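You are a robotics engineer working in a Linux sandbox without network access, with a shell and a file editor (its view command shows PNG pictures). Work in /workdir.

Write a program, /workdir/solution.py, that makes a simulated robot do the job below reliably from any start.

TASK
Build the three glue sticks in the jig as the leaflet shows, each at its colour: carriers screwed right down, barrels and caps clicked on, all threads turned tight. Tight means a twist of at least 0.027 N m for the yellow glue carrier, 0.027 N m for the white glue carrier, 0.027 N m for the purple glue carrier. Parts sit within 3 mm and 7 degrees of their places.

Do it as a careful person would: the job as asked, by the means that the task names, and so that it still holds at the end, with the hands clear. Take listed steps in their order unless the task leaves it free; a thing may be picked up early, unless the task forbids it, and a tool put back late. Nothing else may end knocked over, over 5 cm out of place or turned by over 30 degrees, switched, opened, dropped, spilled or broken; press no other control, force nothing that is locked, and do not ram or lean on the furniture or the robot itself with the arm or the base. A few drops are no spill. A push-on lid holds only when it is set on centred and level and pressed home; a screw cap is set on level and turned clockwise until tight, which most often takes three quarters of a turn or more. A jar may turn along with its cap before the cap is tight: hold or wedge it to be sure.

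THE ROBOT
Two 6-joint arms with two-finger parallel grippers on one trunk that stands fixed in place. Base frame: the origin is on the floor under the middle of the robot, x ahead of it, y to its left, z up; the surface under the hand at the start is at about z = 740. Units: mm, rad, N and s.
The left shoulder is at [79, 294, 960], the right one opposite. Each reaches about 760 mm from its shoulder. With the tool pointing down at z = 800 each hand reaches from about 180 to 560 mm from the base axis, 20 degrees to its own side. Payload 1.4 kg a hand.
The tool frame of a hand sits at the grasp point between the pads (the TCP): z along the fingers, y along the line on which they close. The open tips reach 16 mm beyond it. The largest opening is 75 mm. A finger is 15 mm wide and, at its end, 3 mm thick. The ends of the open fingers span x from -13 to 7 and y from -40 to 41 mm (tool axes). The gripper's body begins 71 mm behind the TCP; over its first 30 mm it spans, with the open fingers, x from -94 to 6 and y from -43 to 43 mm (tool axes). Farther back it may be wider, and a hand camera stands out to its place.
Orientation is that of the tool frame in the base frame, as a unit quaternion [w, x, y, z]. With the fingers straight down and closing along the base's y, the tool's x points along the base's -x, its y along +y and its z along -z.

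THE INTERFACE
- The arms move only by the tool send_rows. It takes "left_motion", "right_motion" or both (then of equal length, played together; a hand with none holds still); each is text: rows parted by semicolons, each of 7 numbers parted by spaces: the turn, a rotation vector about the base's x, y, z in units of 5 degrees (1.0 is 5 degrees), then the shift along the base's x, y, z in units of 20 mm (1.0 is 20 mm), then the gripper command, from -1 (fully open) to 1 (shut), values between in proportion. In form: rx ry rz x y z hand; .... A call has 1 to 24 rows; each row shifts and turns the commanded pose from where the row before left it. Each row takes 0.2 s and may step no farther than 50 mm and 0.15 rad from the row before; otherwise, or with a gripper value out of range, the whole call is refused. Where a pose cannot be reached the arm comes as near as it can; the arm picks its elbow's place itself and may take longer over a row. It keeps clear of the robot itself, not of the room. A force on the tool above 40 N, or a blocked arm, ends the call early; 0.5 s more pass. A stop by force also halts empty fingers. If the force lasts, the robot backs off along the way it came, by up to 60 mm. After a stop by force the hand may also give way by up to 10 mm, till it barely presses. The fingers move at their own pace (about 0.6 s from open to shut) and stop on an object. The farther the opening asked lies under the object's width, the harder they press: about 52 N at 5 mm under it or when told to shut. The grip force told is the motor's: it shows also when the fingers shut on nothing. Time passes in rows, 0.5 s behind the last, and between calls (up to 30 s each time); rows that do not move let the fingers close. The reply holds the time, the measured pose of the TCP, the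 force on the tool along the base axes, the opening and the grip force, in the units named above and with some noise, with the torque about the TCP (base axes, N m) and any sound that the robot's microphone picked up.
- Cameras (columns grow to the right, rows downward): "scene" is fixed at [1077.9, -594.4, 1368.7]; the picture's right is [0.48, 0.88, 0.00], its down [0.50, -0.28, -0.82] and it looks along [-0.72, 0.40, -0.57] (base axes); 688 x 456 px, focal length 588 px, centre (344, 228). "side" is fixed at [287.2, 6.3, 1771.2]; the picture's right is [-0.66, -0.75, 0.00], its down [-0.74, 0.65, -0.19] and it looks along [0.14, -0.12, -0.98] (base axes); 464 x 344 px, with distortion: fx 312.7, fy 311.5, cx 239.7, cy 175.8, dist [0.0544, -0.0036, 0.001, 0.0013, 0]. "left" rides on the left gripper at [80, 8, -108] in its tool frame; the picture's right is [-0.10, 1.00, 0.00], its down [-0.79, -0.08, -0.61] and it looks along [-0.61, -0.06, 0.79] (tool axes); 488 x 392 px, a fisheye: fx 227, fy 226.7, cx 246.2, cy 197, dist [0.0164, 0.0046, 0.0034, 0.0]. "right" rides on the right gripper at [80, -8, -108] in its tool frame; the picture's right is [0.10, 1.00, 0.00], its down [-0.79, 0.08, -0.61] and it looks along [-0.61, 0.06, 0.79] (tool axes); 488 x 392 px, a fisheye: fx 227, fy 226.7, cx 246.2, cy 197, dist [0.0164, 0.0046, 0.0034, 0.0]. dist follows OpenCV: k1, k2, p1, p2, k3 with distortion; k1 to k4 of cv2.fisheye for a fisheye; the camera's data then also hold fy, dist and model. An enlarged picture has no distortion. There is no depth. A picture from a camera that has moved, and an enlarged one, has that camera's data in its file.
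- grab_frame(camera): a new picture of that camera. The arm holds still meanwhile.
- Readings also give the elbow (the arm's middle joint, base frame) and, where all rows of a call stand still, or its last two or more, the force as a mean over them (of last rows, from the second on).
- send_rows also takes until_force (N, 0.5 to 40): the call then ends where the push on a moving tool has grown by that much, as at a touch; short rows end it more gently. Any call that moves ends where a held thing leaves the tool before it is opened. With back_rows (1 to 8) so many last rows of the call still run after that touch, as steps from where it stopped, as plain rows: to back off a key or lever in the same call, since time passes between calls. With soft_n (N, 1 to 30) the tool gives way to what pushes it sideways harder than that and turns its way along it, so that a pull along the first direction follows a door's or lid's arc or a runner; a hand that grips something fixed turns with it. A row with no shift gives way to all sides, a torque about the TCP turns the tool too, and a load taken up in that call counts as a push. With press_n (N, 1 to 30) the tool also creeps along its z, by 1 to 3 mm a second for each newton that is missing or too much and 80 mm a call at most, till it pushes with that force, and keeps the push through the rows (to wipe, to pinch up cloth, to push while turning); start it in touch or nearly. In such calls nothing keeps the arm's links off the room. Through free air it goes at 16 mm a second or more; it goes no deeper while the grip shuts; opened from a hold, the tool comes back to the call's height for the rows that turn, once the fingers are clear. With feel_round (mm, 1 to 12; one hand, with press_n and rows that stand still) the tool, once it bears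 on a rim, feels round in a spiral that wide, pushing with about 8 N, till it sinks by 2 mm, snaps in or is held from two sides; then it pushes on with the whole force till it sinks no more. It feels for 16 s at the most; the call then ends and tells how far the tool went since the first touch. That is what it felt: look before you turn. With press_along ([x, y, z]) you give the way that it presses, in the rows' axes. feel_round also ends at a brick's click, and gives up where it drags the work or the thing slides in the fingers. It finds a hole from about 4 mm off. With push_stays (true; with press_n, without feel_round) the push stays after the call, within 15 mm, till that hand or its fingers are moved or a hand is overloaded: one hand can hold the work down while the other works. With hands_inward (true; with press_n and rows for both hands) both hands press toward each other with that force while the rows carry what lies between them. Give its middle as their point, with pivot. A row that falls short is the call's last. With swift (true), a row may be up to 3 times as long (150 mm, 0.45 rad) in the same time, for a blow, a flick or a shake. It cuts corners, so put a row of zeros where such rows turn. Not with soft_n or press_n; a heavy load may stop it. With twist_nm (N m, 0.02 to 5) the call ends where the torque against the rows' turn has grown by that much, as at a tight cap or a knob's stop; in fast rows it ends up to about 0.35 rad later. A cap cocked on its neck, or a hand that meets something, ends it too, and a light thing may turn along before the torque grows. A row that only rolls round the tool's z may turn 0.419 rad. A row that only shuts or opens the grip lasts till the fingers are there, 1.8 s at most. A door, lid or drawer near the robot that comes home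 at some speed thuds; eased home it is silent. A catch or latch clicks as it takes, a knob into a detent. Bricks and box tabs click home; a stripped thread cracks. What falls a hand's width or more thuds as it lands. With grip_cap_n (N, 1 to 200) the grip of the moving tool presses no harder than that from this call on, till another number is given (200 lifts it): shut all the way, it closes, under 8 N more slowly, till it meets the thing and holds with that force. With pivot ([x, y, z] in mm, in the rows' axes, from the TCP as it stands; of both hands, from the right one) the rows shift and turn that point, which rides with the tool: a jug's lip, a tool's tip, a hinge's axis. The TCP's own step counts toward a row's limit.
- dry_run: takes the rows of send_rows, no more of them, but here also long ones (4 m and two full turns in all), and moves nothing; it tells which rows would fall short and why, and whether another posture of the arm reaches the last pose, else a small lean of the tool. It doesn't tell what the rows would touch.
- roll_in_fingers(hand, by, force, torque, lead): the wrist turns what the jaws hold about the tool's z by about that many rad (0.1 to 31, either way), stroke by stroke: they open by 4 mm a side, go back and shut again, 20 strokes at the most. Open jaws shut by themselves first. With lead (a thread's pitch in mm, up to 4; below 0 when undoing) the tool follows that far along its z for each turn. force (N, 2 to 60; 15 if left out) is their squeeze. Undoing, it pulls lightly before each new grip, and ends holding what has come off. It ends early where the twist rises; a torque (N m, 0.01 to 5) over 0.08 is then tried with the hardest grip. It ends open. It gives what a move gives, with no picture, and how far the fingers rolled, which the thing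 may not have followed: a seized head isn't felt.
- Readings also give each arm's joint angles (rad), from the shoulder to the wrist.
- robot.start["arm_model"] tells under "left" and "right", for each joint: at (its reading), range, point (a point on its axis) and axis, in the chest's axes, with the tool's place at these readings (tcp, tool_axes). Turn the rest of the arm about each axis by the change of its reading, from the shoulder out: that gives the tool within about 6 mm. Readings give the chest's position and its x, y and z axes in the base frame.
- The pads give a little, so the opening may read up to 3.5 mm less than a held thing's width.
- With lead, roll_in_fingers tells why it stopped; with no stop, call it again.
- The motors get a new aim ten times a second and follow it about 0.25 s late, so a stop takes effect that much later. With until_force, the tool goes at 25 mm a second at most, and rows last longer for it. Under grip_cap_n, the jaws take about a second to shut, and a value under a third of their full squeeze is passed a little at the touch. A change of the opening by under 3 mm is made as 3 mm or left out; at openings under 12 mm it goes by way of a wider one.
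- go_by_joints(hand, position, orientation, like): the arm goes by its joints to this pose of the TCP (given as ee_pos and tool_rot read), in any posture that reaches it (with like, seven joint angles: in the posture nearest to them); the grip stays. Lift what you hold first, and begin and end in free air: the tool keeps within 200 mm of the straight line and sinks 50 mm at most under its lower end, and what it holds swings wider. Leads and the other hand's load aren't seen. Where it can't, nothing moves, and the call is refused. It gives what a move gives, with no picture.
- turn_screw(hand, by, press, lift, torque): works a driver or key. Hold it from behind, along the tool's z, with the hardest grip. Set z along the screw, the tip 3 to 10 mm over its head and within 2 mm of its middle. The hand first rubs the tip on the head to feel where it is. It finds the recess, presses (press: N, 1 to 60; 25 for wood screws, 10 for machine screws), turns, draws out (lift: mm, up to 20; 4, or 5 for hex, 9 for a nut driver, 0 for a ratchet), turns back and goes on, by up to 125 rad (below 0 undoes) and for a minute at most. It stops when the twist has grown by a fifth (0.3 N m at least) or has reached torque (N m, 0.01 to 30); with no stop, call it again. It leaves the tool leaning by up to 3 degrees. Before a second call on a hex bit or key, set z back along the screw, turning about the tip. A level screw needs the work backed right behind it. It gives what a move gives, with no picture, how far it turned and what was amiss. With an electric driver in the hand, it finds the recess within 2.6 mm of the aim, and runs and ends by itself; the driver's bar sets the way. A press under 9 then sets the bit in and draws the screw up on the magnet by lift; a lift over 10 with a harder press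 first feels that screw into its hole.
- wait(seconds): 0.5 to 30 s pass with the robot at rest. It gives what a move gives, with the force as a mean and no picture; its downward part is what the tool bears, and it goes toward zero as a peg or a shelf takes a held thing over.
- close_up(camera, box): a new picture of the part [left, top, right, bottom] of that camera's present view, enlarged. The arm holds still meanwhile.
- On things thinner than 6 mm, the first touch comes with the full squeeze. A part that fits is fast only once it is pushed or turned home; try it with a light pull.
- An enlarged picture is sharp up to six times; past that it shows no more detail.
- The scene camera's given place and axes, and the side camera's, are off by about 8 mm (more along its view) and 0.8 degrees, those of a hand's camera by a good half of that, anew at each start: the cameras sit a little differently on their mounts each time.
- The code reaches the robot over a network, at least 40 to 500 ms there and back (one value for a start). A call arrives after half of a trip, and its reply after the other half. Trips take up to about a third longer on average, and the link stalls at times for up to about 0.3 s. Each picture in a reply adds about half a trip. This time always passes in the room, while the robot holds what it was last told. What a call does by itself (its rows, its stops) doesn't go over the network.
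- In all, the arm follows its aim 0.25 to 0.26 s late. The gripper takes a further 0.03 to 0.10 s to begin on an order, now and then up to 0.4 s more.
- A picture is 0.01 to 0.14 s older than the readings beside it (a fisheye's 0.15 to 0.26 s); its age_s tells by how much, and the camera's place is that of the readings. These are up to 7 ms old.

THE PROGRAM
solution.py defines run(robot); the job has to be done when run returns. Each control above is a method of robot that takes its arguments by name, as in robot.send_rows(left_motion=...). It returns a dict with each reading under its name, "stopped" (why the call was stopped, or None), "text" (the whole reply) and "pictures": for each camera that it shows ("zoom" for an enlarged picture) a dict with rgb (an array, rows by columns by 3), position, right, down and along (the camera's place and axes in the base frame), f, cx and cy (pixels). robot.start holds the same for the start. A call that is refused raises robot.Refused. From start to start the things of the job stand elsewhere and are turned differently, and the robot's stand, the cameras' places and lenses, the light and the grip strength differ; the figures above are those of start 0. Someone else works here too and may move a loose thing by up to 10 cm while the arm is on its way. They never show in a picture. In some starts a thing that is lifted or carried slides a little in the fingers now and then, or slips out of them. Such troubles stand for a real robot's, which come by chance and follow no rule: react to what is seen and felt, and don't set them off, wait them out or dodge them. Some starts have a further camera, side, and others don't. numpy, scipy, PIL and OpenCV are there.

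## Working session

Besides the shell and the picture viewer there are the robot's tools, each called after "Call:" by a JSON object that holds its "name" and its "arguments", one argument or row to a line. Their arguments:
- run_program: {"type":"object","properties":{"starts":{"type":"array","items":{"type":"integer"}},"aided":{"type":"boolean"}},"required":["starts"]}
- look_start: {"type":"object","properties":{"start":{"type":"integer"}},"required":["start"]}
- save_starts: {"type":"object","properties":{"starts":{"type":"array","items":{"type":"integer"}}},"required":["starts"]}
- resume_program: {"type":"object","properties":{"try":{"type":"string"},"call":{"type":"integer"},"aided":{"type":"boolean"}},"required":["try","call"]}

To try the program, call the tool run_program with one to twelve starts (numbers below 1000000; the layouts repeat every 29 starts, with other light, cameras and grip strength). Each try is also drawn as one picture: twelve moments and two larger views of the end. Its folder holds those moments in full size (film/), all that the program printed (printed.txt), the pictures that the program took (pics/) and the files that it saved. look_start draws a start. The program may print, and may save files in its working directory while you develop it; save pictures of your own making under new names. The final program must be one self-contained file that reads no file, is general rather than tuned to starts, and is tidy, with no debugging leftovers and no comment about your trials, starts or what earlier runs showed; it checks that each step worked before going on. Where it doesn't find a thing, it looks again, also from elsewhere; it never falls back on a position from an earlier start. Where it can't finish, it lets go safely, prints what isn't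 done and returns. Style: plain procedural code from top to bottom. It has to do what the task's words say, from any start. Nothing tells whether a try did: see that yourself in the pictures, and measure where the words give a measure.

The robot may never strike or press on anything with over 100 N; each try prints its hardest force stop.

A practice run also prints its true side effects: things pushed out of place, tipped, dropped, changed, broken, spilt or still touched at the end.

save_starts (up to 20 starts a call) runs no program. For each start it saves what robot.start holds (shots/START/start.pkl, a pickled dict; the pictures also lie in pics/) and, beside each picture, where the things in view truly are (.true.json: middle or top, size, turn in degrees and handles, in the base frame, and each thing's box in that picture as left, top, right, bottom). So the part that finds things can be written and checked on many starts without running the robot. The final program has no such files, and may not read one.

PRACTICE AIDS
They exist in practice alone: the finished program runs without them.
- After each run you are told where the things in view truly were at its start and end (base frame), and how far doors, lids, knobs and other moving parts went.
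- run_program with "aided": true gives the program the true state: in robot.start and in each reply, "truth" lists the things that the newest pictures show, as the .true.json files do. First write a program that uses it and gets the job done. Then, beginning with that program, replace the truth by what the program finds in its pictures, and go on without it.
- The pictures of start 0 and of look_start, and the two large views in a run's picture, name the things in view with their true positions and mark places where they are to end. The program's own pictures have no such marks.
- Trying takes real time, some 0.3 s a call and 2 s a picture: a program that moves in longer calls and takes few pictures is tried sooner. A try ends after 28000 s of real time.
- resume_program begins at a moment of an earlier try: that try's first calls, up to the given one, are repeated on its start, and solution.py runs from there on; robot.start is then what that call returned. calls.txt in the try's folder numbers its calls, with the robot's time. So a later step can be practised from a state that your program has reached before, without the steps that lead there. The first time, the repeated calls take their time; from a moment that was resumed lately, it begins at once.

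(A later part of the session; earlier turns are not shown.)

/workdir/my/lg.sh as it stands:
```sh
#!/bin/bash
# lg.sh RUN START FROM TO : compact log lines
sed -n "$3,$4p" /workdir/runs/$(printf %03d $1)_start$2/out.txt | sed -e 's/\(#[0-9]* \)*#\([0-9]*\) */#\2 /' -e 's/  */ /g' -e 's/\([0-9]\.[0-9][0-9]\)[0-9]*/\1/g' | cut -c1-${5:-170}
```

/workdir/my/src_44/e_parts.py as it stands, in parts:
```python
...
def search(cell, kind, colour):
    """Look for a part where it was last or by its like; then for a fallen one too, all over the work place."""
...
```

View /workdir/my/b.png

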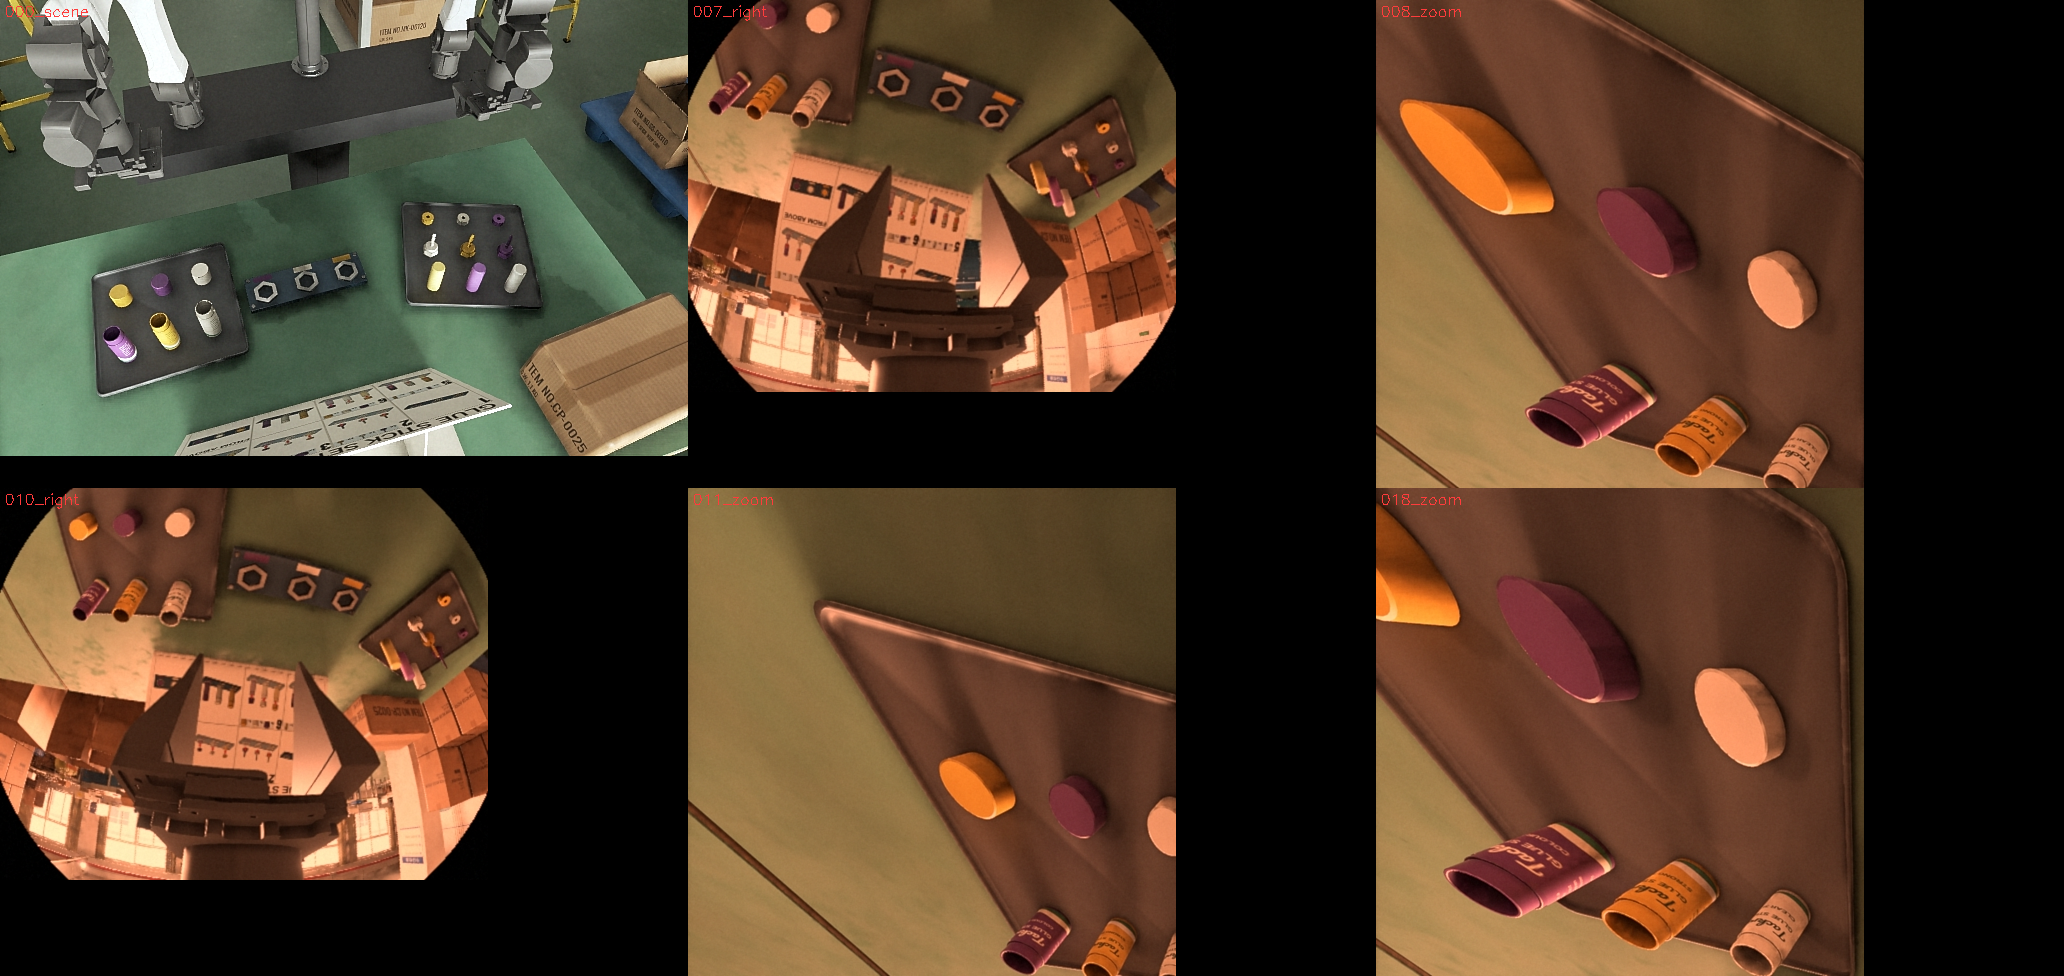

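View /workdir/my/a.png

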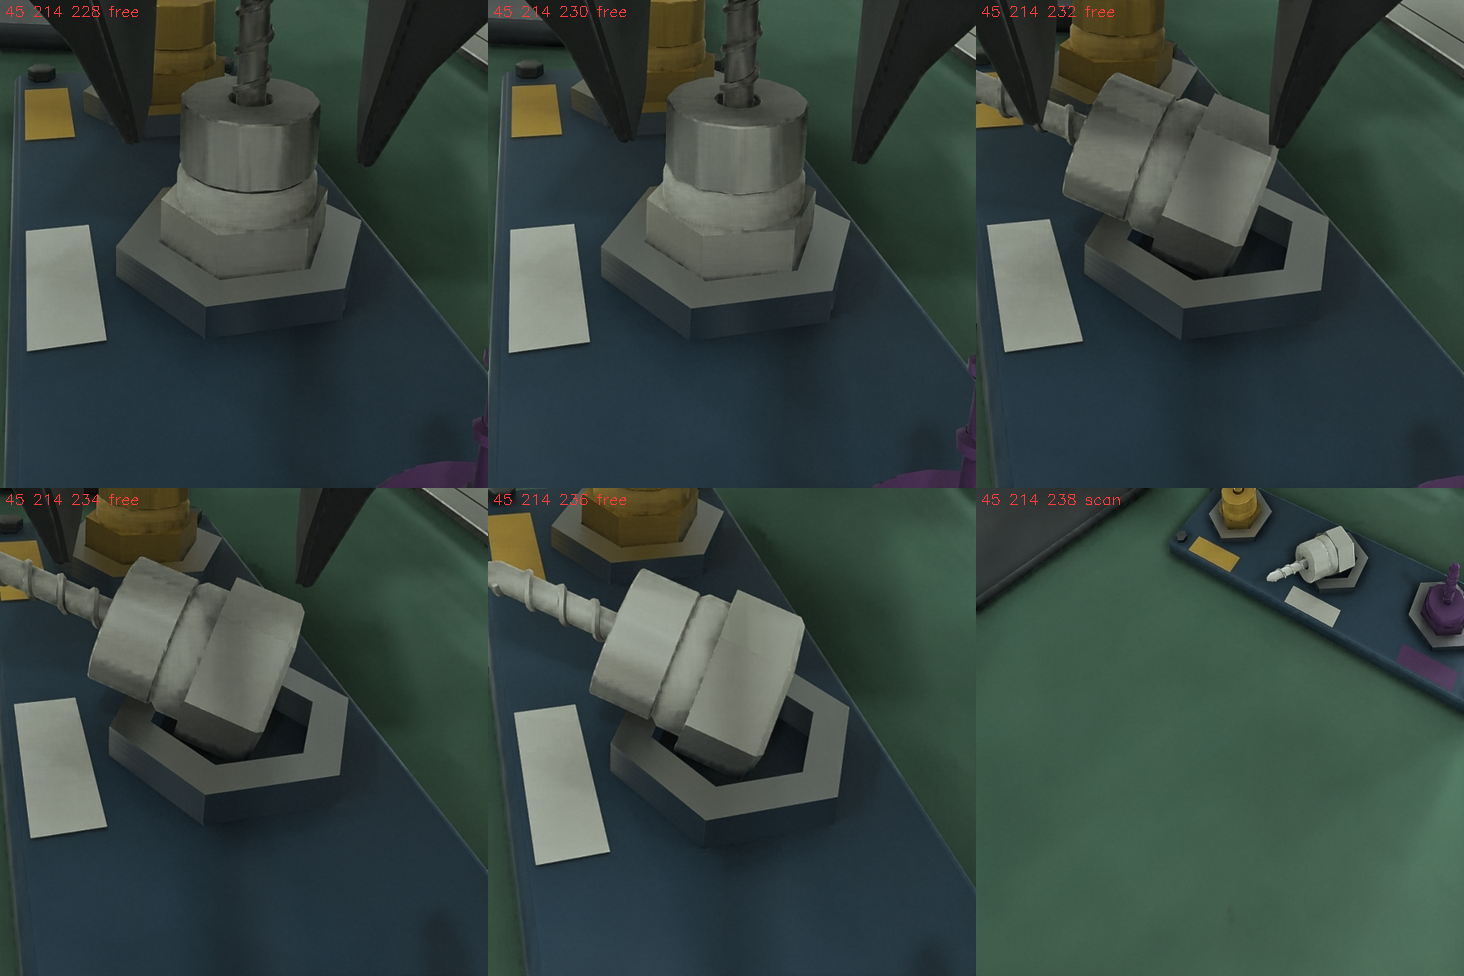

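```bash
cd /workdir/my && cat > st.py <<'E'
import re,glob,sys,numpy as np
np.set_printoptions(precision=2,suppress=True,linewidth=220)
def vec(s): return np.array([float(x) for x in s.split(',')])
for d in sorted(glob.glob('/workdir/runs/%03d_start*'%int(sys.argv[1]))):
    L=[l for l in open(d+'/calls_full.txt')]
    rows=[]
    for l in L:
        m=re.match(r'\s*\[(\d+) .*?send_rows r (\{.*?\}) \[(.*?)\] F \[(.*?)\] T \[(.*?)\] op (\S+) (\S+)',l)
        if m: rows.append((int(m[1]),m[2],vec(m[3]),vec(m[4]),vec(m[5]),float(m[6]),float(m[7])))
    S=[];last=-99
    for i,r in enumerate(rows):
        if re.search(r"'grip_cap_n': [3-9]\b",r[1]):
            if r[0]-last>25: S.append([])
            last=r[0]; S[-1].append(rows[i:i+3])
    for s in S[:int(sys.argv[2]) if len(sys.argv)>2 else 3]:
        free=np.array([[b[4][2],c[4][2]] for a,b,c in s[:-4]]); fl=np.array([np.hypot(*x[3][:2]) for t in s[:-4] for x in t[1:]])
        if len(free): print(d[-3:],'n',len(s),'free Tz %.2f..%.2f'%(free.min(),free.max()),'Fl %.1f/%.1f'%(fl.mean(),fl.max()),'| last',' | '.join('%.2f %.2f F %.0f %.0f g %.0f'%(b[4][2],c[4][2],np.hypot(*b[3][:2]),np.hypot(*c[3][:2]),c[6]) for a,b,c in s[-4:]))
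E
python3 st.py 45
```

```text
209 n 14 free Tz -0.01..0.05 Fl 3.5/5.4 | last 0.01 -0.01 F 3 5 g 8 | 0.02 0.03 F 2 4 g 8 | 0.06 0.11 F 3 2 g 10 | 0.04 0.10 F 3 1 g 10
209 n 13 free Tz -0.01..0.05 Fl 2.6/7.9 | last 0.03 0.03 F 2 4 g 11 | 0.06 0.10 F 6 3 g 9 | 0.14 0.12 F 3 3 g 9 | 0.14 0.08 F 5 4 g 9
209 n 13 free Tz -0.02..0.04 Fl 3.3/4.6 | last -0.03 0.06 F 2 2 g 13 | 0.07 0.13 F 2 1 g 9 | 0.12 0.13 F 5 4 g 10 | 0.19 0.14 F 4 3 g 10
210 n 14 free Tz -0.01..0.08 Fl 3.8/9.1 | last 0.04 0.01 F 3 1 g 9 | 0.01 0.04 F 1 6 g 10 | 0.17 0.21 F 2 4 g 10 | 0.13 0.17 F 6 5 g 9
210 n 14 free Tz -0.03..0.06 Fl 3.6/6.0 | last 0.08 -0.01 F 1 5 g 9 | 0.00 0.01 F 5 4 g 9 | 0.17 0.17 F 3 2 g 9 | 0.17 0.19 F 2 2 g 9
210 n 14 free Tz -0.02..0.05 Fl 3.4/5.4 | last 0.02 0.10 F 1 2 g 10 | 0.01 0.00 F 2 5 g 10 | 0.17 0.17 F 3 2 g 10 | 0.20 0.16 F 1 6 g 9
211 n 21 free Tz -0.06..0.10 Fl 3.8/8.6 | last 0.04 0.19 F 0 4 g 11 | 0.11 0.14 F 4 3 g 9 | 0.13 0.20 F 4 5 g 11 | 0.16 0.15 F 4 5 g 10
211 n 14 free Tz -0.03..0.08 Fl 4.0/8.4 | last 0.07 0.07 F 0 4 g 9 | 0.04 0.02 F 1 5 g 9 | 0.06 0.09 F 1 5 g 10 | 0.03 0.13 F 4 5 g 9
211 n 14 free Tz -0.01..0.09 Fl 4.5/8.7 | last 0.04 0.01 F 3 4 g 12 | 0.04 0.06 F 2 7 g 6 | 0.16 0.15 F 1 9 g 11 | 0.15 0.12 F 4 4 g 12
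212 n 13 free Tz -0.02..0.07 Fl 3.6/7.9 | last 0.03 0.06 F 3 1 g 10 | 0.09 0.21 F 4 5 g 10 | 0.14 0.15 F 2 2 g 10 | 0.16 0.16 F 2 5 g 7
212 n 13 free Tz 0.00..0.08 Fl 2.4/4.5 | last 0.03 0.03 F 2 1 g 7 | 0.05 0.17 F 4 4 g 11 | 0.15 0.14 F 3 2 g 11 | 0.15 0.16 F 2 1 g 10
212 n 13 free Tz -0.02..0.06 Fl 2.3/4.1 | last 0.05 0.02 F 4 2 g 6 | 0.03 0.16 F 3 3 g 11 | 0.14 0.17 F 3 3 g 12 | 0.17 0.14 F 4 2 g 12
213 n 13 free Tz 0.00..0.05 Fl 3.1/7.9 | last 0.05 0.02 F 2 4 g 6 | 0.05 0.12 F 3 1 g 11 | 0.16 0.15 F 2 3 g 11 | 0.17 0.17 F 2 4 g 11
213 n 13 free Tz -0.05..0.05 Fl 2.7/4.1 | last 0.07 0.02 F 3 3 g 11 | 0.03 0.13 F 1 1 g 7 | 0.12 0.11 F 0 4 g 9 | 0.19 0.19 F 1 3 g 11
213 n 13 free Tz -0.01..0.06 Fl 2.8/4.7 | last 0.00 0.02 F 4 5 g 11 | 0.03 0.18 F 3 0 g 9 | 0.13 0.16 F 1 3 g 8 | 0.11 0.17 F 1 3 g 9
214 n 21 free Tz -0.02..0.08 Fl 3.8/7.4 | last 0.06 0.19 F 4 5 g 11 | 0.14 0.21 F 2 3 g 10 | 0.14 0.17 F 4 4 g 10 | 0.18 0.18 F 2 5 g 9
214 n 14 free Tz 0.01..0.06 Fl 3.2/6.4 | last 0.06 0.03 F 2 6 g 10 | 0.02 0.03 F 3 5 g 10 | 0.10 0.15 F 5 5 g 10 | 0.09 -0.01 F 6 0 g 20
214 n 14 free Tz 0.01..0.08 Fl 3.4/6.7 | last -0.02 0.00 F 3 5 g 8 | 0.05 0.04 F 2 3 g 8 | 0.10 0.07 F 4 5 g 9 | 0.07 0.10 F 2 3 g 8
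215 n 13 free Tz -0.02..0.07 Fl 3.0/4.9 | last 0.05 0.03 F 7 1 g 13 | 0.05 0.12 F 4 1 g 10 | 0.09 0.13 F 2 3 g 7 | 0.03 0.09 F 4 1 g 6
215 n 13 free Tz 0.00..0.09 Fl 2.2/3.9 | last 0.03 0.02 F 2 2 g 6 | 0.07 0.17 F 3 2 g 9 | 0.10 0.13 F 1 3 g 7 | 0.07 0.10 F 3 2 g 6
215 n 13 free Tz 0.00..0.05 Fl 2.1/3.4 | last 0.05 0.00 F 2 3 g 12 | 0.09 0.13 F 1 3 g 8 | 0.14 0.16 F 1 3 g 10 | 0.16 0.15 F 1 2 g 10
217 n 18 free Tz 0.00..0.08 Fl 3.2/5.7 | last 0.06 0.05 F 1 4 g 10 | 0.01 0.08 F 2 4 g 11 | 0.16 0.12 F 4 5 g 10 | 0.18 0.11 F 5 5 g 12
217 n 15 free Tz 0.00..0.07 Fl 4.0/7.8 | last 0.04 0.02 F 1 6 g 8 | 0.04 0.12 F 3 5 g 10 | 0.09 0.11 F 1 4 g 10 | 0.08 0.13 F 3 5 g 11
217 n 13 free Tz -0.01..0.07 Fl 4.4/8.6 | last 0.06 0.05 F 5 5 g 7 | 0.04 0.11 F 5 3 g 11 | 0.17 0.12 F 4 5 g 11 | 0.15 0.11 F 4 3 g 11
218 n 15 free Tz 0.01..0.06 Fl 4.0/6.2 | last 0.04 0.02 F 2 5 g 12 | 0.03 0.02 F 5 6 g 13 | 0.14 0.11 F 2 5 g 10 | 0.18 0.11 F 4 5 g 10
218 n 15 free Tz -0.03..0.06 Fl 4.0/6.6 | last 0.04 0.05 F 2 5 g 12 | 0.10 0.10 F 2 5 g 7 | 0.08 0.10 F 4 2 g 11 | 0.10 0.11 F 1 1 g 10
218 n 14 free Tz 0.00..0.07 Fl 3.9/5.8 | last 0.01 0.05 F 4 9 g 9 | 0.03 0.04 F 5 6 g 11 | 0.16 0.15 F 5 5 g 10 | 0.18 0.19 F 3 4 g 10
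219 n 13 free Tz -0.01..0.05 Fl 3.3/4.6 | last 0.07 0.05 F 1 3 g 7 | 0.07 0.22 F 1 3 g 8 | 0.10 0.18 F 2 6 g 8 | 0.15 0.15 F 4 4 g 8
219 n 13 free Tz -0.04..0.06 Fl 2.8/5.0 | last 0.02 0.03 F 5 3 g 7 | 0.06 0.10 F 4 0 g 8 | 0.11 0.08 F 3 3 g 8 | 0.06 0.12 F 4 7 g 9
219 n 12 free Tz -0.01..0.09 Fl 3.0/5.0 | last 0.01 0.03 F 0 4 g 11 | 0.02 0.04 F 2 1 g 13 | 0.02 0.11 F 3 3 g 8 | 0.09 0.13 F 4 4 g 9
220 n 13 free Tz -0.02..0.07 Fl 3.2/6.2 | last 0.01 0.02 F 1 4 g 11 | 0.08 0.16 F 5 4 g 10 | 0.13 0.14 F 1 4 g 11 | 0.16 0.12 F 4 2 g 12
220 n 13 free Tz 0.00..0.11 Fl 3.1/4.9 | last 0.03 0.04 F 3 3 g 6 | 0.07 0.15 F 4 4 g 8 | 0.17 0.18 F 2 3 g 10 | 0.16 0.16 F 4 3 g 12
220 n 13 free Tz -0.03..0.06 Fl 2.4/4.5 | last 0.00 0.01 F 3 1 g 10 | 0.02 0.22 F 4 3 g 10 | 0.15 0.17 F 1 2 g 10 | 0.18 0.13 F 5 4 g 9
```

```bash
cd /workdir && grep -l "left the tool" runs/0[34]*/calls_full.txt; grep -B4 -A2 -m1 "left the tool" runs/039_start6/calls_full.txt | cut -c1-190; echo; grep -B5 -A2 -m1 "left the tool" runs/045_start218/calls_full.txt | cut -c1-190; bash my/lg.sh 45 218 20 40 170; for s in 210:214 212:128 215:461; do a=${s#*:}; bash my/lg.sh 45 ${s%:*} $((a-3)) $((a+3)) 150; echo; done
```

```text
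runs/031_start43/calls_full.txt
runs/035_start14/calls_full.txt
runs/039_start6/calls_full.txt
runs/042_start10/calls_full.txt
runs/045_start214/calls_full.txt
runs/045_start218/calls_full.txt
  [708 1332s] send_rows r {} [416.7, -97.4, 786.2] F [-1.1, -0.6, 1.5] T [-0.02, 0.04, 0.04] op 47.2 0.0  
  [709 1334s] send_rows r {'grip_cap_n': 22} [417.2, -97.2, 785.9] F [0.2, 0.1, -0.2] T [-0.08, 0.02, -0.04] op 23.4 19.1  
  [710 1335s] send_rows r {} [417.1, -97.2, 785.9] F [0.5, 0.0, -0.4] T [0.01, 0.01, -0.01] op 23.4 19.1  
  [711 1337s] send_rows r {} [417.1, -97.4, 804.9] F [0.8, 1.2, -0.9] T [0.01, -0.01, 0.0] op 23.4 18.5  
  [713 1339s] send_rows r {} [482.4, -77.5, 902.0] F [3.0, 2.2, 0.7] T [0.01, 0.02, -0.01] op 0.0 0.0 stopped in row 7 (right hand): the held thing left the tool; the commanded pose is now t
  [714 1341s] send_rows r {} [517.3, -69.0, 900.3] F [-5.6, -2.4, -1.4] T [-0.01, -0.05, 0.0] op 0.0 0.1  
  [715 1342s] send_rows r {} [517.0, -69.1, 899.7] F [1.8, 1.3, 0.3] T [-0.01, 0.01, -0.03] op 46.8 0.1  

  [70 126s] send_rows l {} [515.2, 92.9, 775.2] F [-2.3, 0.9, 2.4] T [0.0, 0.01, 0.0] op 49.0 0.1  
  [71 129s] send_rows l {'grip_cap_n': 25} [515.5, 92.7, 775.5] F [3.9, -2.1, -0.6] T [0.01, -0.03, 0.02] op 25.8 23.5  
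  [72 130s] send_rows l {} [515.4, 92.7, 775.2] F [1.8, 0.2, 0.7] T [0.05, 0.09, 0.0] op 25.8 22.7  
  [73 132s] send_rows l {} [514.8, 92.8, 793.4] F [-0.6, 0.7, -1.3] T [-0.02, 0.01, 0.01] op 25.8 23.0  
  [75 136s] send_rows l {} [467.8, -113.7, 889.2] F [0.5, -1.0, 1.0] T [-0.02, 0.0, 0.02] op 25.8 23.0  
  [77 140s] send_rows l {} [468.1, -112.3, 789.5] F [0.0, -1.2, 0.1] T [0.04, 0.03, -0.03] op 14.3 0.0 stopped in row 9 (left hand): the held thing left the tool; the commanded pose is now t
  [78 142s] send_rows l {} [467.9, -112.7, 789.9] F [0.0, -0.1, 0.3] T [-0.01, 0.01, -0.02] op 0.0 28.9  
  [79 143s] send_rows l {} [468.0, -112.5, 789.8] F [2.2, -2.1, 0.1] T [0.01, -0.02, 0.01] op 49.3 0.1  
== plan knob white left [ 30. 3.94 -45.38 30. ] [ 462.32 -107.46 740.01] t 96.9
#18 seen left [('core', 'yellow', 75, [589.0, 108.0, 740.0]), ('knob', 'white', 48, [508.0, 102.0, 742.0])]
#19 gauge knob [507.41 100.72 742.1 ] ax [ 0.02 -0.48] yaw 4.0 0.81
#20 gauge knob [507.68 101.83 741.63] ax [ 0.17 -0.44] yaw 4.2 0.86
gripped knob white held [ 8.14 0. 25.79] ax [-29.97 -0. ] yaw 0.1 y 0.22 opening 25.8
#21 lifted [ 8.15 -0.01 25.46] ax [-30.08 -0.53] yaw 2.2 0.88
#22 lifted [ 8.44 0.07 25.12] ax [-30.36 -0.65] yaw 2.7 0.86
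 [77 140s] send_rows l {} [468.1, -112.3, 789.5] F [0.0, -1.2, 0.1] T [0.04, 0.03, -0.03] op 14.3 0.0 stopped in row 9 (left hand): the held thing left the tool; the comm
!! lost knob white [ 458.69 -103.42 781.65] 0.0
#31 seen right [('knob', 'white', 64, [439.0, -72.0, 758.0, 138])]
== plan knob white left [ 45. 318.13 -128.83 -45. ] [503.04 96.14 745.69] t 156.3
#32 seen left [('knob', 'white', 75, [438.0, -74.0, 756.0, 139])]
#33 gauge knob [437.51 -74.97 755.98] ax [-47.45 39.39] yaw 166.9 0.89
#34 gauge knob [437.49 -73.99 755.7 ] ax [-47.66 39.24] yaw 167.2 0.82
gripped knob white held [-15.09 -0. 19.91] ax [58.58 0. ] yaw -152.2 y -0.15 opening 29.9
#35 lifted [-15.56 0. 19.51] ax [58.85 -0.06] yaw -151.7 0.85
moving [-0.22 -1. -0.47]
moving [-0.22 -1. -0.57]
moving [-0.22 -1. -0.47]
moving [-0.22 -0.99 -0.47]
moving [-0.22 -0.99 -0.47]
== plan carrier purple left [ 15. -14.9 -35.8 15. ] [403.25 52.46 744.31] t 931.6
#221 seen left [('carrier', 'purple', 46, [423.0, 199.0, 742.0])]
#222 gauge carrier [424.11 190.31 734.35] ax [ 0.12 -0.07] yaw -0.0 0.06
!! not gripped
#231 seen right [('carrier', 'purple', 48, [419.0, 136.0, 742.0]), ('core', 'purple', 79, [575.0, 101.0, 743.0]), ('core', 'white', 77, [587.0, 176.0,
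== plan carrier purple right [25. 50.51 1.96 25. ] [ 571.08 -282.53 772.82] t 960.3
#232 seen right [('carrier', 'purple', 48, [419.0, 135.0, 744.0])]

== plan carrier white right [20. 64.71 27.02 20. ] [454.55 -98.79 772.85] t 500.1
#133 seen right [('carrier', 'white', 35, [293.0, 195.0, 743.0])]
#134 gauge carrier [283.98 196.86 757.21] ax [-0.03 -0.06] yaw -0.0 0.22
!! not gripped
#143 seen right [('carrier', 'purple', 41, [303.0, 271.0, 743.0]), ('carrier', 'white', 48, [388.0, 213.0, 743.0]), ('core', 'purple', 81, [454.0, 176
== plan carrier white left [ 15. -14.88 -49.97 15. ] [356.91 -53.26 740.46] t 512.6
#144 seen left [('carrier', 'white', 49, [380.0, 211.0, 742.0]), ('core', 'purple', 70, [447.0, 175.0, 741.0]), ('core', 'white', 61, [454.0, 250.0, 7

== plan cap yellow right [ 15. -36.14 38.11 15. ] [415.3 -21.46 835.22] t 1822.6
#522 seen right [('cap', 'yellow', 62, [329.0, -499.0, 744.0])]
#523 gauge cap [ 322.53 -503.72 759.41] ax [-0.03 0.57] yaw -0.0 0.10
!! not gripped
#532 seen right [('cap', 'yellow', 45, [351.0, -449.0, 742.0])]
== plan cap yellow right [ 15. -27.15 38.11 15. ] [415.3 -21.46 835.22] t 1834.7
#533 seen right [('cap', 'yellow', 55, [351.0, -448.0, 743.0])]
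```

```bash
cd /workdir && wc -l src/*.py && cat mk.sh && cat src/a_head.py src/b_arm.py
```

```text
  165 src/a_head.py
  203 src/b_arm.py
  244 src/c_vision.py
   98 src/d_jig.py
  157 src/e_parts.py
  277 src/f_grasp.py
  355 src/g_build.py
 1499 total
#!/bin/bash
# mk.sh: development build; mk.sh final: clean build; mk.sh NAME: development build with my/NAME.py
cd /workdir
if [ "$1" = final ]; then cat src/*.py | grep -v '  #dbg$' > solution.py
elif [ -z "$1" ]; then cat src/*.py my/dev.py > solution.py
else cat src/*.py my/dev.py my/$1.py > solution.py; fi
python3 -m py_compile solution.py
"""Build three glue sticks in the jig: knobs, carriers, cores, barrels, caps.

Lengths are in mm, angles in rad, forces in N. A pose is a pair (R, p) in the base frame.
"""
from itertools import product
from types import SimpleNamespace

import cv2
import numpy as np
from scipy.optimize import least_squares
from scipy.spatial.transform import Rotation

DEG = np.pi / 180
UP = np.array([0.0, 0.0, 1.0])
TABLE_Z = 740.0
TRAY_Z = 744.0
VIEW_Z = 912.0
HEADROOM = 26.0
MIN_ELBOW = 0.65
EASY_ELBOW = 0.8
STEADY_ELBOW = 1.0
TILTS = np.array([15, 20, 25, 30, 35, 40, 45]) * DEG
JOINT_STIFFNESS = np.array([150, 360, 450, 11, 11, 10]) * 1000.0
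COLOURS = ("yellow", "white", "purple")

# The jig, from the floor of its middle socket: x away from the labels, y along the row.
JIG_Z = 752.0
SOCKET_PITCH = 80.0
SOCKET_DEPTH = 5.5
SOCKET_FLATS = (13.85, 20.43)
LABEL = (-42.0, -27.0, 18.0)

# The parts in the leaflet's order, from the middle of their foot: outline as (radius, height),
# the rims that show, and the knob's hexagon as (half width across flats, height).
SHAPES = {
    "knob": dict(outline=[(13.0, 13.0), (13.0, 17.5), (11.4, 19.0), (2.6, 19.0), (2.6, 56.5), (1.2, 60.0)],
                 rims=[(11.4, 19.0), (1.2, 60.0)], hexagon=(13.5, 13.0)),
    "carrier": dict(outline=[(12.12, 0.0), (12.12, 11.75)], rims=[(12.12, 0.0), (12.12, 11.75), (4.0, 11.75)]),
    "core": dict(outline=[(12.25, 0.0), (12.25, 66.0), (10.45, 68.0)],
                 rims=[(4.2, 0.0), (12.25, 0.0), (12.25, 66.0), (10.45, 68.0)]),
    "barrel": dict(outline=[(15.73, 0.0), (15.73, 69.8), (14.28, 69.8), (14.28, 83.3)],
                   rims=[(15.73, 0.0), (15.73, 3.45), (15.73, 69.8), (14.28, 83.3), (13.1, 83.3)]),
    "cap": dict(outline=[(16.6, 0.0), (16.6, 27.9), (15.6, 28.9)],
                rims=[(14.7, 0.0), (16.6, 0.0), (16.6, 27.9), (15.6, 28.9)]),
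}
KINDS = tuple(SHAPES)

# How a part is held (fingertips over its foot, squeeze), and its foot's height over the socket's
# floor: where it meets what is built, the stages by which it slides down, and where it ends.
TIP = dict(knob=8.0, carrier=3.5, core=28.0, barrel=22.0, cap=9.0)
SQUEEZE = dict(knob=25, carrier=18, core=22, barrel=50, cap=35)
ENTRY = dict(knob=5.5, carrier=60.5, core=60.5, barrel=99.8, cap=97.4)
STAGES = dict(knob=[1.2], carrier=[54.0, 45.0], core=[52.0, 31.5], barrel=[93.0, 37.0, 27.0, 20.5], cap=[92.0, 85.8])
REST = dict(knob=0.4, carrier=19.7, core=31.8, barrel=14.0, cap=83.3)
THREAD_PITCH = 7.0
HARDEST_PUSH = 33.0

# How a fallen part may rest: its lean and its roll in degrees, and the height of its ground over the table.
FALLS = dict(knob=[(105, 30, 0), (80, 0, 12)], carrier=[(90, 0, 3)], core=[(90, 0, 3)], barrel=[(90, 0, 3)],
             cap=[(90, 0, 3), (180, 0, 0)])

# Ways to move a lying part, in degrees: the hand's yaw from the part's bearing, its tilt as it takes it and
# as it lets go, and its best yaw there from the arm's heading. The last ones only lay the part handier.
RIGHTINGS = np.array([[0, -35, 55, 0], [180, 45, -45, 90], [0, -38, 46, 0], [180, 45, -37, 90],
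                      [0, 15, 15, 90], [180, 15, 15, 90], [0, 35, 35, 90], [180, 35, 35, 90]]) * DEG

# A finger's outline as the hand's camera sees it, in tool axes with y counted outward from the pad.
FINGER = np.array([[-45.55, 1.93, -28.5], [-17.97, 0.06, 2.04], [-5.32, 0.06, 16.0], [5.32, 0.05, 16.0],
                   [5.67, 2.69, 16.73], [5.9, 7.6, -11.45], [5.94, 21.35, -44.45]])


# ---------------------------------------------------------------- geometry

def turn(vector):
    return Rotation.from_rotvec(vector).as_matrix()


def turn_of(R):
    return Rotation.from_matrix(R).as_rotvec()


def unit(v):
    return v / (np.linalg.norm(v, axis=-1, keepdims=True) + 1e-12)


def compose(a, b):
    return a[0] @ b[0], a[0] @ b[1] + a[1]


def inverse(a):
    return a[0].T, -a[0].T @ a[1]


def shifted(pose, by):
    return pose[0], pose[1] + by


def raised_to(pose, z):
    return pose[0], np.r_[pose[1][:2], max(pose[1][2], z)]


def upright(point, yaw=0.0):
    return turn(yaw * UP), np.array(point, float)


def yaw_of(R):
    return np.arctan2(R[1, 0] - R[0, 1], R[0, 0] + R[1, 1])


def lean_of(R):
    return np.arctan2(np.hypot(R[0, 2], R[1, 2]), R[2, 2])


def aligned(R, axis=UP):
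    """The orientation, turned by the shortest way till its z lies along the axis."""
    across = np.cross(R[:, 2], axis)
    return turn(unit(across) * np.arctan2(np.linalg.norm(across), R[:, 2] @ axis)) @ R


def stands(pose):
    return lean_of(pose[0]) < 30 * DEG


def same_lie(a, b):
    return a[0][:, 2] @ b[0][:, 2] > 0.95


def bearing_of(pose):
    """The heading from a lying part's foot to its top; for one that is upside down, the heading to the robot."""
    way = pose[0][:, 2] if lean_of(pose[0]) < 150 * DEG else -pose[1]
    return np.arctan2(way[1], way[0])


def wrap(angle, period):
    return (angle + period / 2) % period - period / 2


def tool_axes(yaw, tilt):
    """Fingers pointing down, tilted forward by tilt, with forward at the heading yaw."""
    return turn(yaw * UP) @ turn([0, -tilt, 0]) @ np.diag([-1.0, 1.0, -1.0])


def height_of(kind):
    return SHAPES[kind]["outline"][-1][1]


def radius_of(kind):
    return SHAPES[kind].get("hexagon", SHAPES[kind]["outline"][0])[0]


def middle_of(kind, pose):
    return pose[1] + height_of(kind) / 2 * pose[0][:, 2]


def rise_of(kind, R):
    """How high a part's foot is over the ground on which it rests in this orientation."""
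    corners = np.array(SHAPES[kind]["outline"] + [(radius_of(kind), 0.0)])
    return (corners @ [np.sin(lean_of(R)), -np.cos(lean_of(R))]).max()


def resting(kind, R, spot):
    """The pose of a part in this orientation that rests on a spot."""
    return R, spot - height_of(kind) / 2 * R[:, 2] * [1, 1, 0] + rise_of(kind, R) * UP


# ---------------------------------------------------------------- the arms

JOINTS = [0, 1, 3, 4, 5, 6]


def camera_pose(pic):
    axes = np.array([pic["right"], pic["down"], pic["along"]], float).T
    return Rotation.from_matrix(axes).as_matrix(), np.array(pic["position"], float)


def make_arm(robot, side):
    start = robot.start
    model = {key: np.array(value, float) for key, value in start["arm_model"][side].items()}
    chest = np.array(start["chest axes"], float).T, np.array(start["chest position"], float)
    arm = SimpleNamespace(robot=robot, side=side, lens=start["pictures"][side], heard="", parked=False)
    arm.offsets, arm.frame = np.zeros(6), upright([0, 0, 0])
    arm.axes = unit(model["axis"][JOINTS]) @ chest[0].T
    arm.points = model["point"][JOINTS] @ chest[0].T + chest[1]
    arm.at, arm.limits = model["at"][JOINTS], model["range"][JOINTS]
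    arm.tool_at = compose(chest, (Rotation.from_matrix(model["tool_axes"].T).as_matrix(), model["tcp"]))
    take_readings(arm, start)
    arm.mount_given = compose(inverse(arm.read), camera_pose(arm.lens))
    arm.mount = arm.mount_given
    arm.aim, arm.width = arm.read, arm.opening
    return arm


def take_readings(arm, reply):
    w, x, y, z = reply[arm.side + "_tool_rot"]
    arm.read = Rotation.from_quat([x, y, z, w]).as_matrix(), np.array(reply[arm.side + "_ee_pos"], float)
    arm.joints = np.array(reply[arm.side + "_joint angles"], float)[JOINTS]
    arm.force = np.array(reply[arm.side + "_ft_force"], float)
    arm.opening = reply[arm.side + "_opening"]
    arm.heard += reply["text"].partition("heard:")[2]


def forward(arm, joints):
    """The tool's pose at these joint angles, and its slopes (shift, then turn) by each joint."""
    chain, axes, points = (np.eye(3), np.zeros(3)), [], []
    for axis, point, R in zip(arm.axes, arm.points, turn(arm.axes * (joints - arm.at)[:, None])):
        axes.append(chain[0] @ axis)
        points.append(chain[0] @ point + chain[1])
        chain = compose(chain, (R, point - R @ point))
    pose = compose(chain, arm.tool_at)
    return pose, np.c_[np.cross(axes, pose[1] - np.array(points)), axes].T


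def solve_joints(arm, pose):
    """Joint angles for a pose of the tool, and whether they reach it."""
    joints, scale = arm.at.copy(), np.array([200, 200, 200, 1, 1, 1])
    for _ in range(40):
        (R, p), slopes = forward(arm, joints)
        miss, slopes = np.r_[pose[1] - p, turn_of(pose[0] @ R.T)] / scale, slopes / scale[:, None]
        if np.linalg.norm(miss) < 1e-3:
            return joints, True
        change = slopes.T @ np.linalg.solve(slopes @ slopes.T + 2e-3 * np.eye(6), miss)
        joints = np.clip(joints + change / max(1, abs(change).max() / 0.4), *arm.limits.T)
    return joints, False


def correction(arm, joints, offsets):
    """The motion that takes the hand from where it is read to where it truly is."""
    return compose(forward(arm, joints + offsets)[0], inverse(forward(arm, joints)[0]))


def tool_pose(arm):
    return compose(arm.frame, compose(correction(arm, arm.joints, arm.offsets), arm.read))


def as_read(arm, pose):
    pose = compose(inverse(arm.frame), pose)
    joints = solve_joints(arm, pose)[0] - arm.offsets
    return compose(inverse(correction(arm, joints, arm.offsets)), pose)


def elbow_bend(arm, pose):
    """The elbow's bend at a pose; 0 if the arm misses it, its wrist is at a stop or its camera at the trunk."""
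    eye = compose(pose, arm.mount)[1]
    if pose[1][0] < 190 or eye[0] < 200 and (eye[2] < 900 or distance(arm, eye) < 100):
        return 0.0
    joints, reached = solve_joints(arm, compose(inverse(arm.frame), pose))
    joints -= arm.offsets
    return joints[2] if reached and (abs(joints - arm.limits.T)[:, 3:] > 0.08).all() else 0.0


def reachable(arm, pose, bend=MIN_ELBOW):
    return elbow_bend(arm, pose) > bend


def drawn_in(arm, pose, bend=MIN_ELBOW):
    """The pose, drawn toward the arm's base as far as it takes to be reached."""
    inward = unit(np.r_[(arm.points[0] - pose[1])[:2], 0])
    poses = (shifted(pose, by * inward) for by in range(0, 200, 10))
    return next((nearer for nearer in poses if reachable(arm, nearer, bend)), pose)


def heading(arm, point):
    return np.arctan2(*(point - arm.points[0])[1::-1])


def distance(arm, point):
    return np.hypot(*(point - arm.points[0])[:2])


def rows_between(a, b, step_mm, step_turn):
    spin, shift = turn_of(b[0] @ a[0].T), b[1] - a[1]
    count = int(max(1, np.ceil(np.linalg.norm(shift) / step_mm), np.ceil(np.linalg.norm(spin) / step_turn)))
    return [np.r_[spin / (5 * DEG), shift / 20] / count] * count


def send(arm, rows, **options):
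    """Play rows at the present grip. Tells whether all of them ran."""
    grip = float(np.clip(1 - 2 * arm.width / 75, -1, 1))
    for first in range(0, len(rows), 24):
        part = rows[first:first + 24]
        text = "; ".join(" ".join("%.5f" % value for value in (*row, grip)) for row in part)
        try:
            reply = arm.robot.send_rows(**{arm.side + "_motion": text}, **options)
        except arm.robot.Refused:
            print("!! refused", text)  #dbg
            return False
        take_readings(arm, reply)
        for row in part:
            arm.aim = turn(row[:3] * 5 * DEG) @ arm.aim[0], arm.aim[1] + row[3:] * 20
        if reply["stopped"] or "out of reach" in reply["text"]:
            arm.aim = arm.read
            return False
    return True


STILL = np.zeros(6)


def follow(arm, aims, step_mm, step_turn, rest=2):
    """Lead the arm's aim in straight lines through these aims, and let it rest."""
    rows = [row for a, b in zip([arm.aim] + aims, aims) for row in rows_between(a, b, step_mm, step_turn)]
    return send(arm, rows + [STILL] * rest)


def move(arm, *poses, step_mm=30.0):
    """Take the tool from where it stands through true poses."""
    arm.aim, arm.parked = arm.read, False
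    return follow(arm, [as_read(arm, pose) for pose in poses], step_mm, 0.12)


def nudge(arm, by, step_mm=5.0):
    return send(arm, rows_between(upright([0, 0, 0]), upright(by), step_mm, 1) + [STILL] * 2)


def travel(arm, goal, z):
    """Go up to the height z, across, and down to the goal; a wide turn goes by way of the hand's straight posture."""
    here = tool_pose(arm)
    way = [raised_to(here, level) for level in np.arange(z, here[1][2], -28)[::-1]]
    if np.linalg.norm(turn_of(goal[0] @ here[0].T)) > 120 * DEG:
        halfway = (here[1] + goal[1]) / 2
        way.append(raised_to((tool_axes(heading(arm, halfway), 15 * DEG), halfway), z))
    return move(arm, *(drawn_in(arm, pose, EASY_ELBOW) for pose in way + [raised_to(goal, z)]), goal)


def park(arm):
    """Swing the arm out to its own side, clear of the other one's work."""
    outward = np.sign(arm.points[0][1]) * 65 * DEG
    place = np.r_[arm.points[0][:2] + 300 * np.array([np.cos(outward), np.sin(outward)]), 1000]
    if not arm.parked:
        arm.parked = travel(arm, (tool_axes(outward, 15 * DEG), place), VIEW_Z)


def set_grip(arm, width, **options):
    arm.width = width
    send(arm, [STILL], **options)


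# ---------------------------------------------------------------- the hand cameras

def placed(pic, pose):
    (right, down, along), position = pose[0].T, pose[1]
    return dict(pic, right=right, down=down, along=along, position=position)


def still_picture(arm, box=None):
    """A picture of the hand's camera, or of a box in its view, taken when the arm has come to rest."""
    for _ in range(5):
        before = arm.read[1]
        reply = arm.robot.close_up(camera=arm.side, box=box) if box else arm.robot.grab_frame(camera=arm.side)
        pic = reply["pictures"]["zoom" if box else arm.side]
        arm.read = compose(camera_pose(pic), inverse(arm.mount_given))
        if np.linalg.norm(arm.read[1] - before) < 1.0:
            break
        print("moving", arm.read[1] - before)  #dbg
        send(arm, [STILL] * 2)
    tool = tool_pose(arm)
    return dict(placed(pic, compose(tool, arm.mount)), tool=tool, opening=arm.opening)


def close_picture(arm, point, radius):
    """An enlarged picture of the ball of this radius round a point."""
    lens = placed(arm.lens, compose(tool_pose(arm), arm.mount))
    size = np.array(lens["rgb"].shape[1::-1])
    half = np.clip(lens["f"] * np.arctan(radius / np.linalg.norm(point - lens["position"])), 42, 150)
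    middle = np.clip(project(lens, point), half, size - half)
    return still_picture(arm, [int(value) for value in (*(middle - half), *(middle + half))])
```

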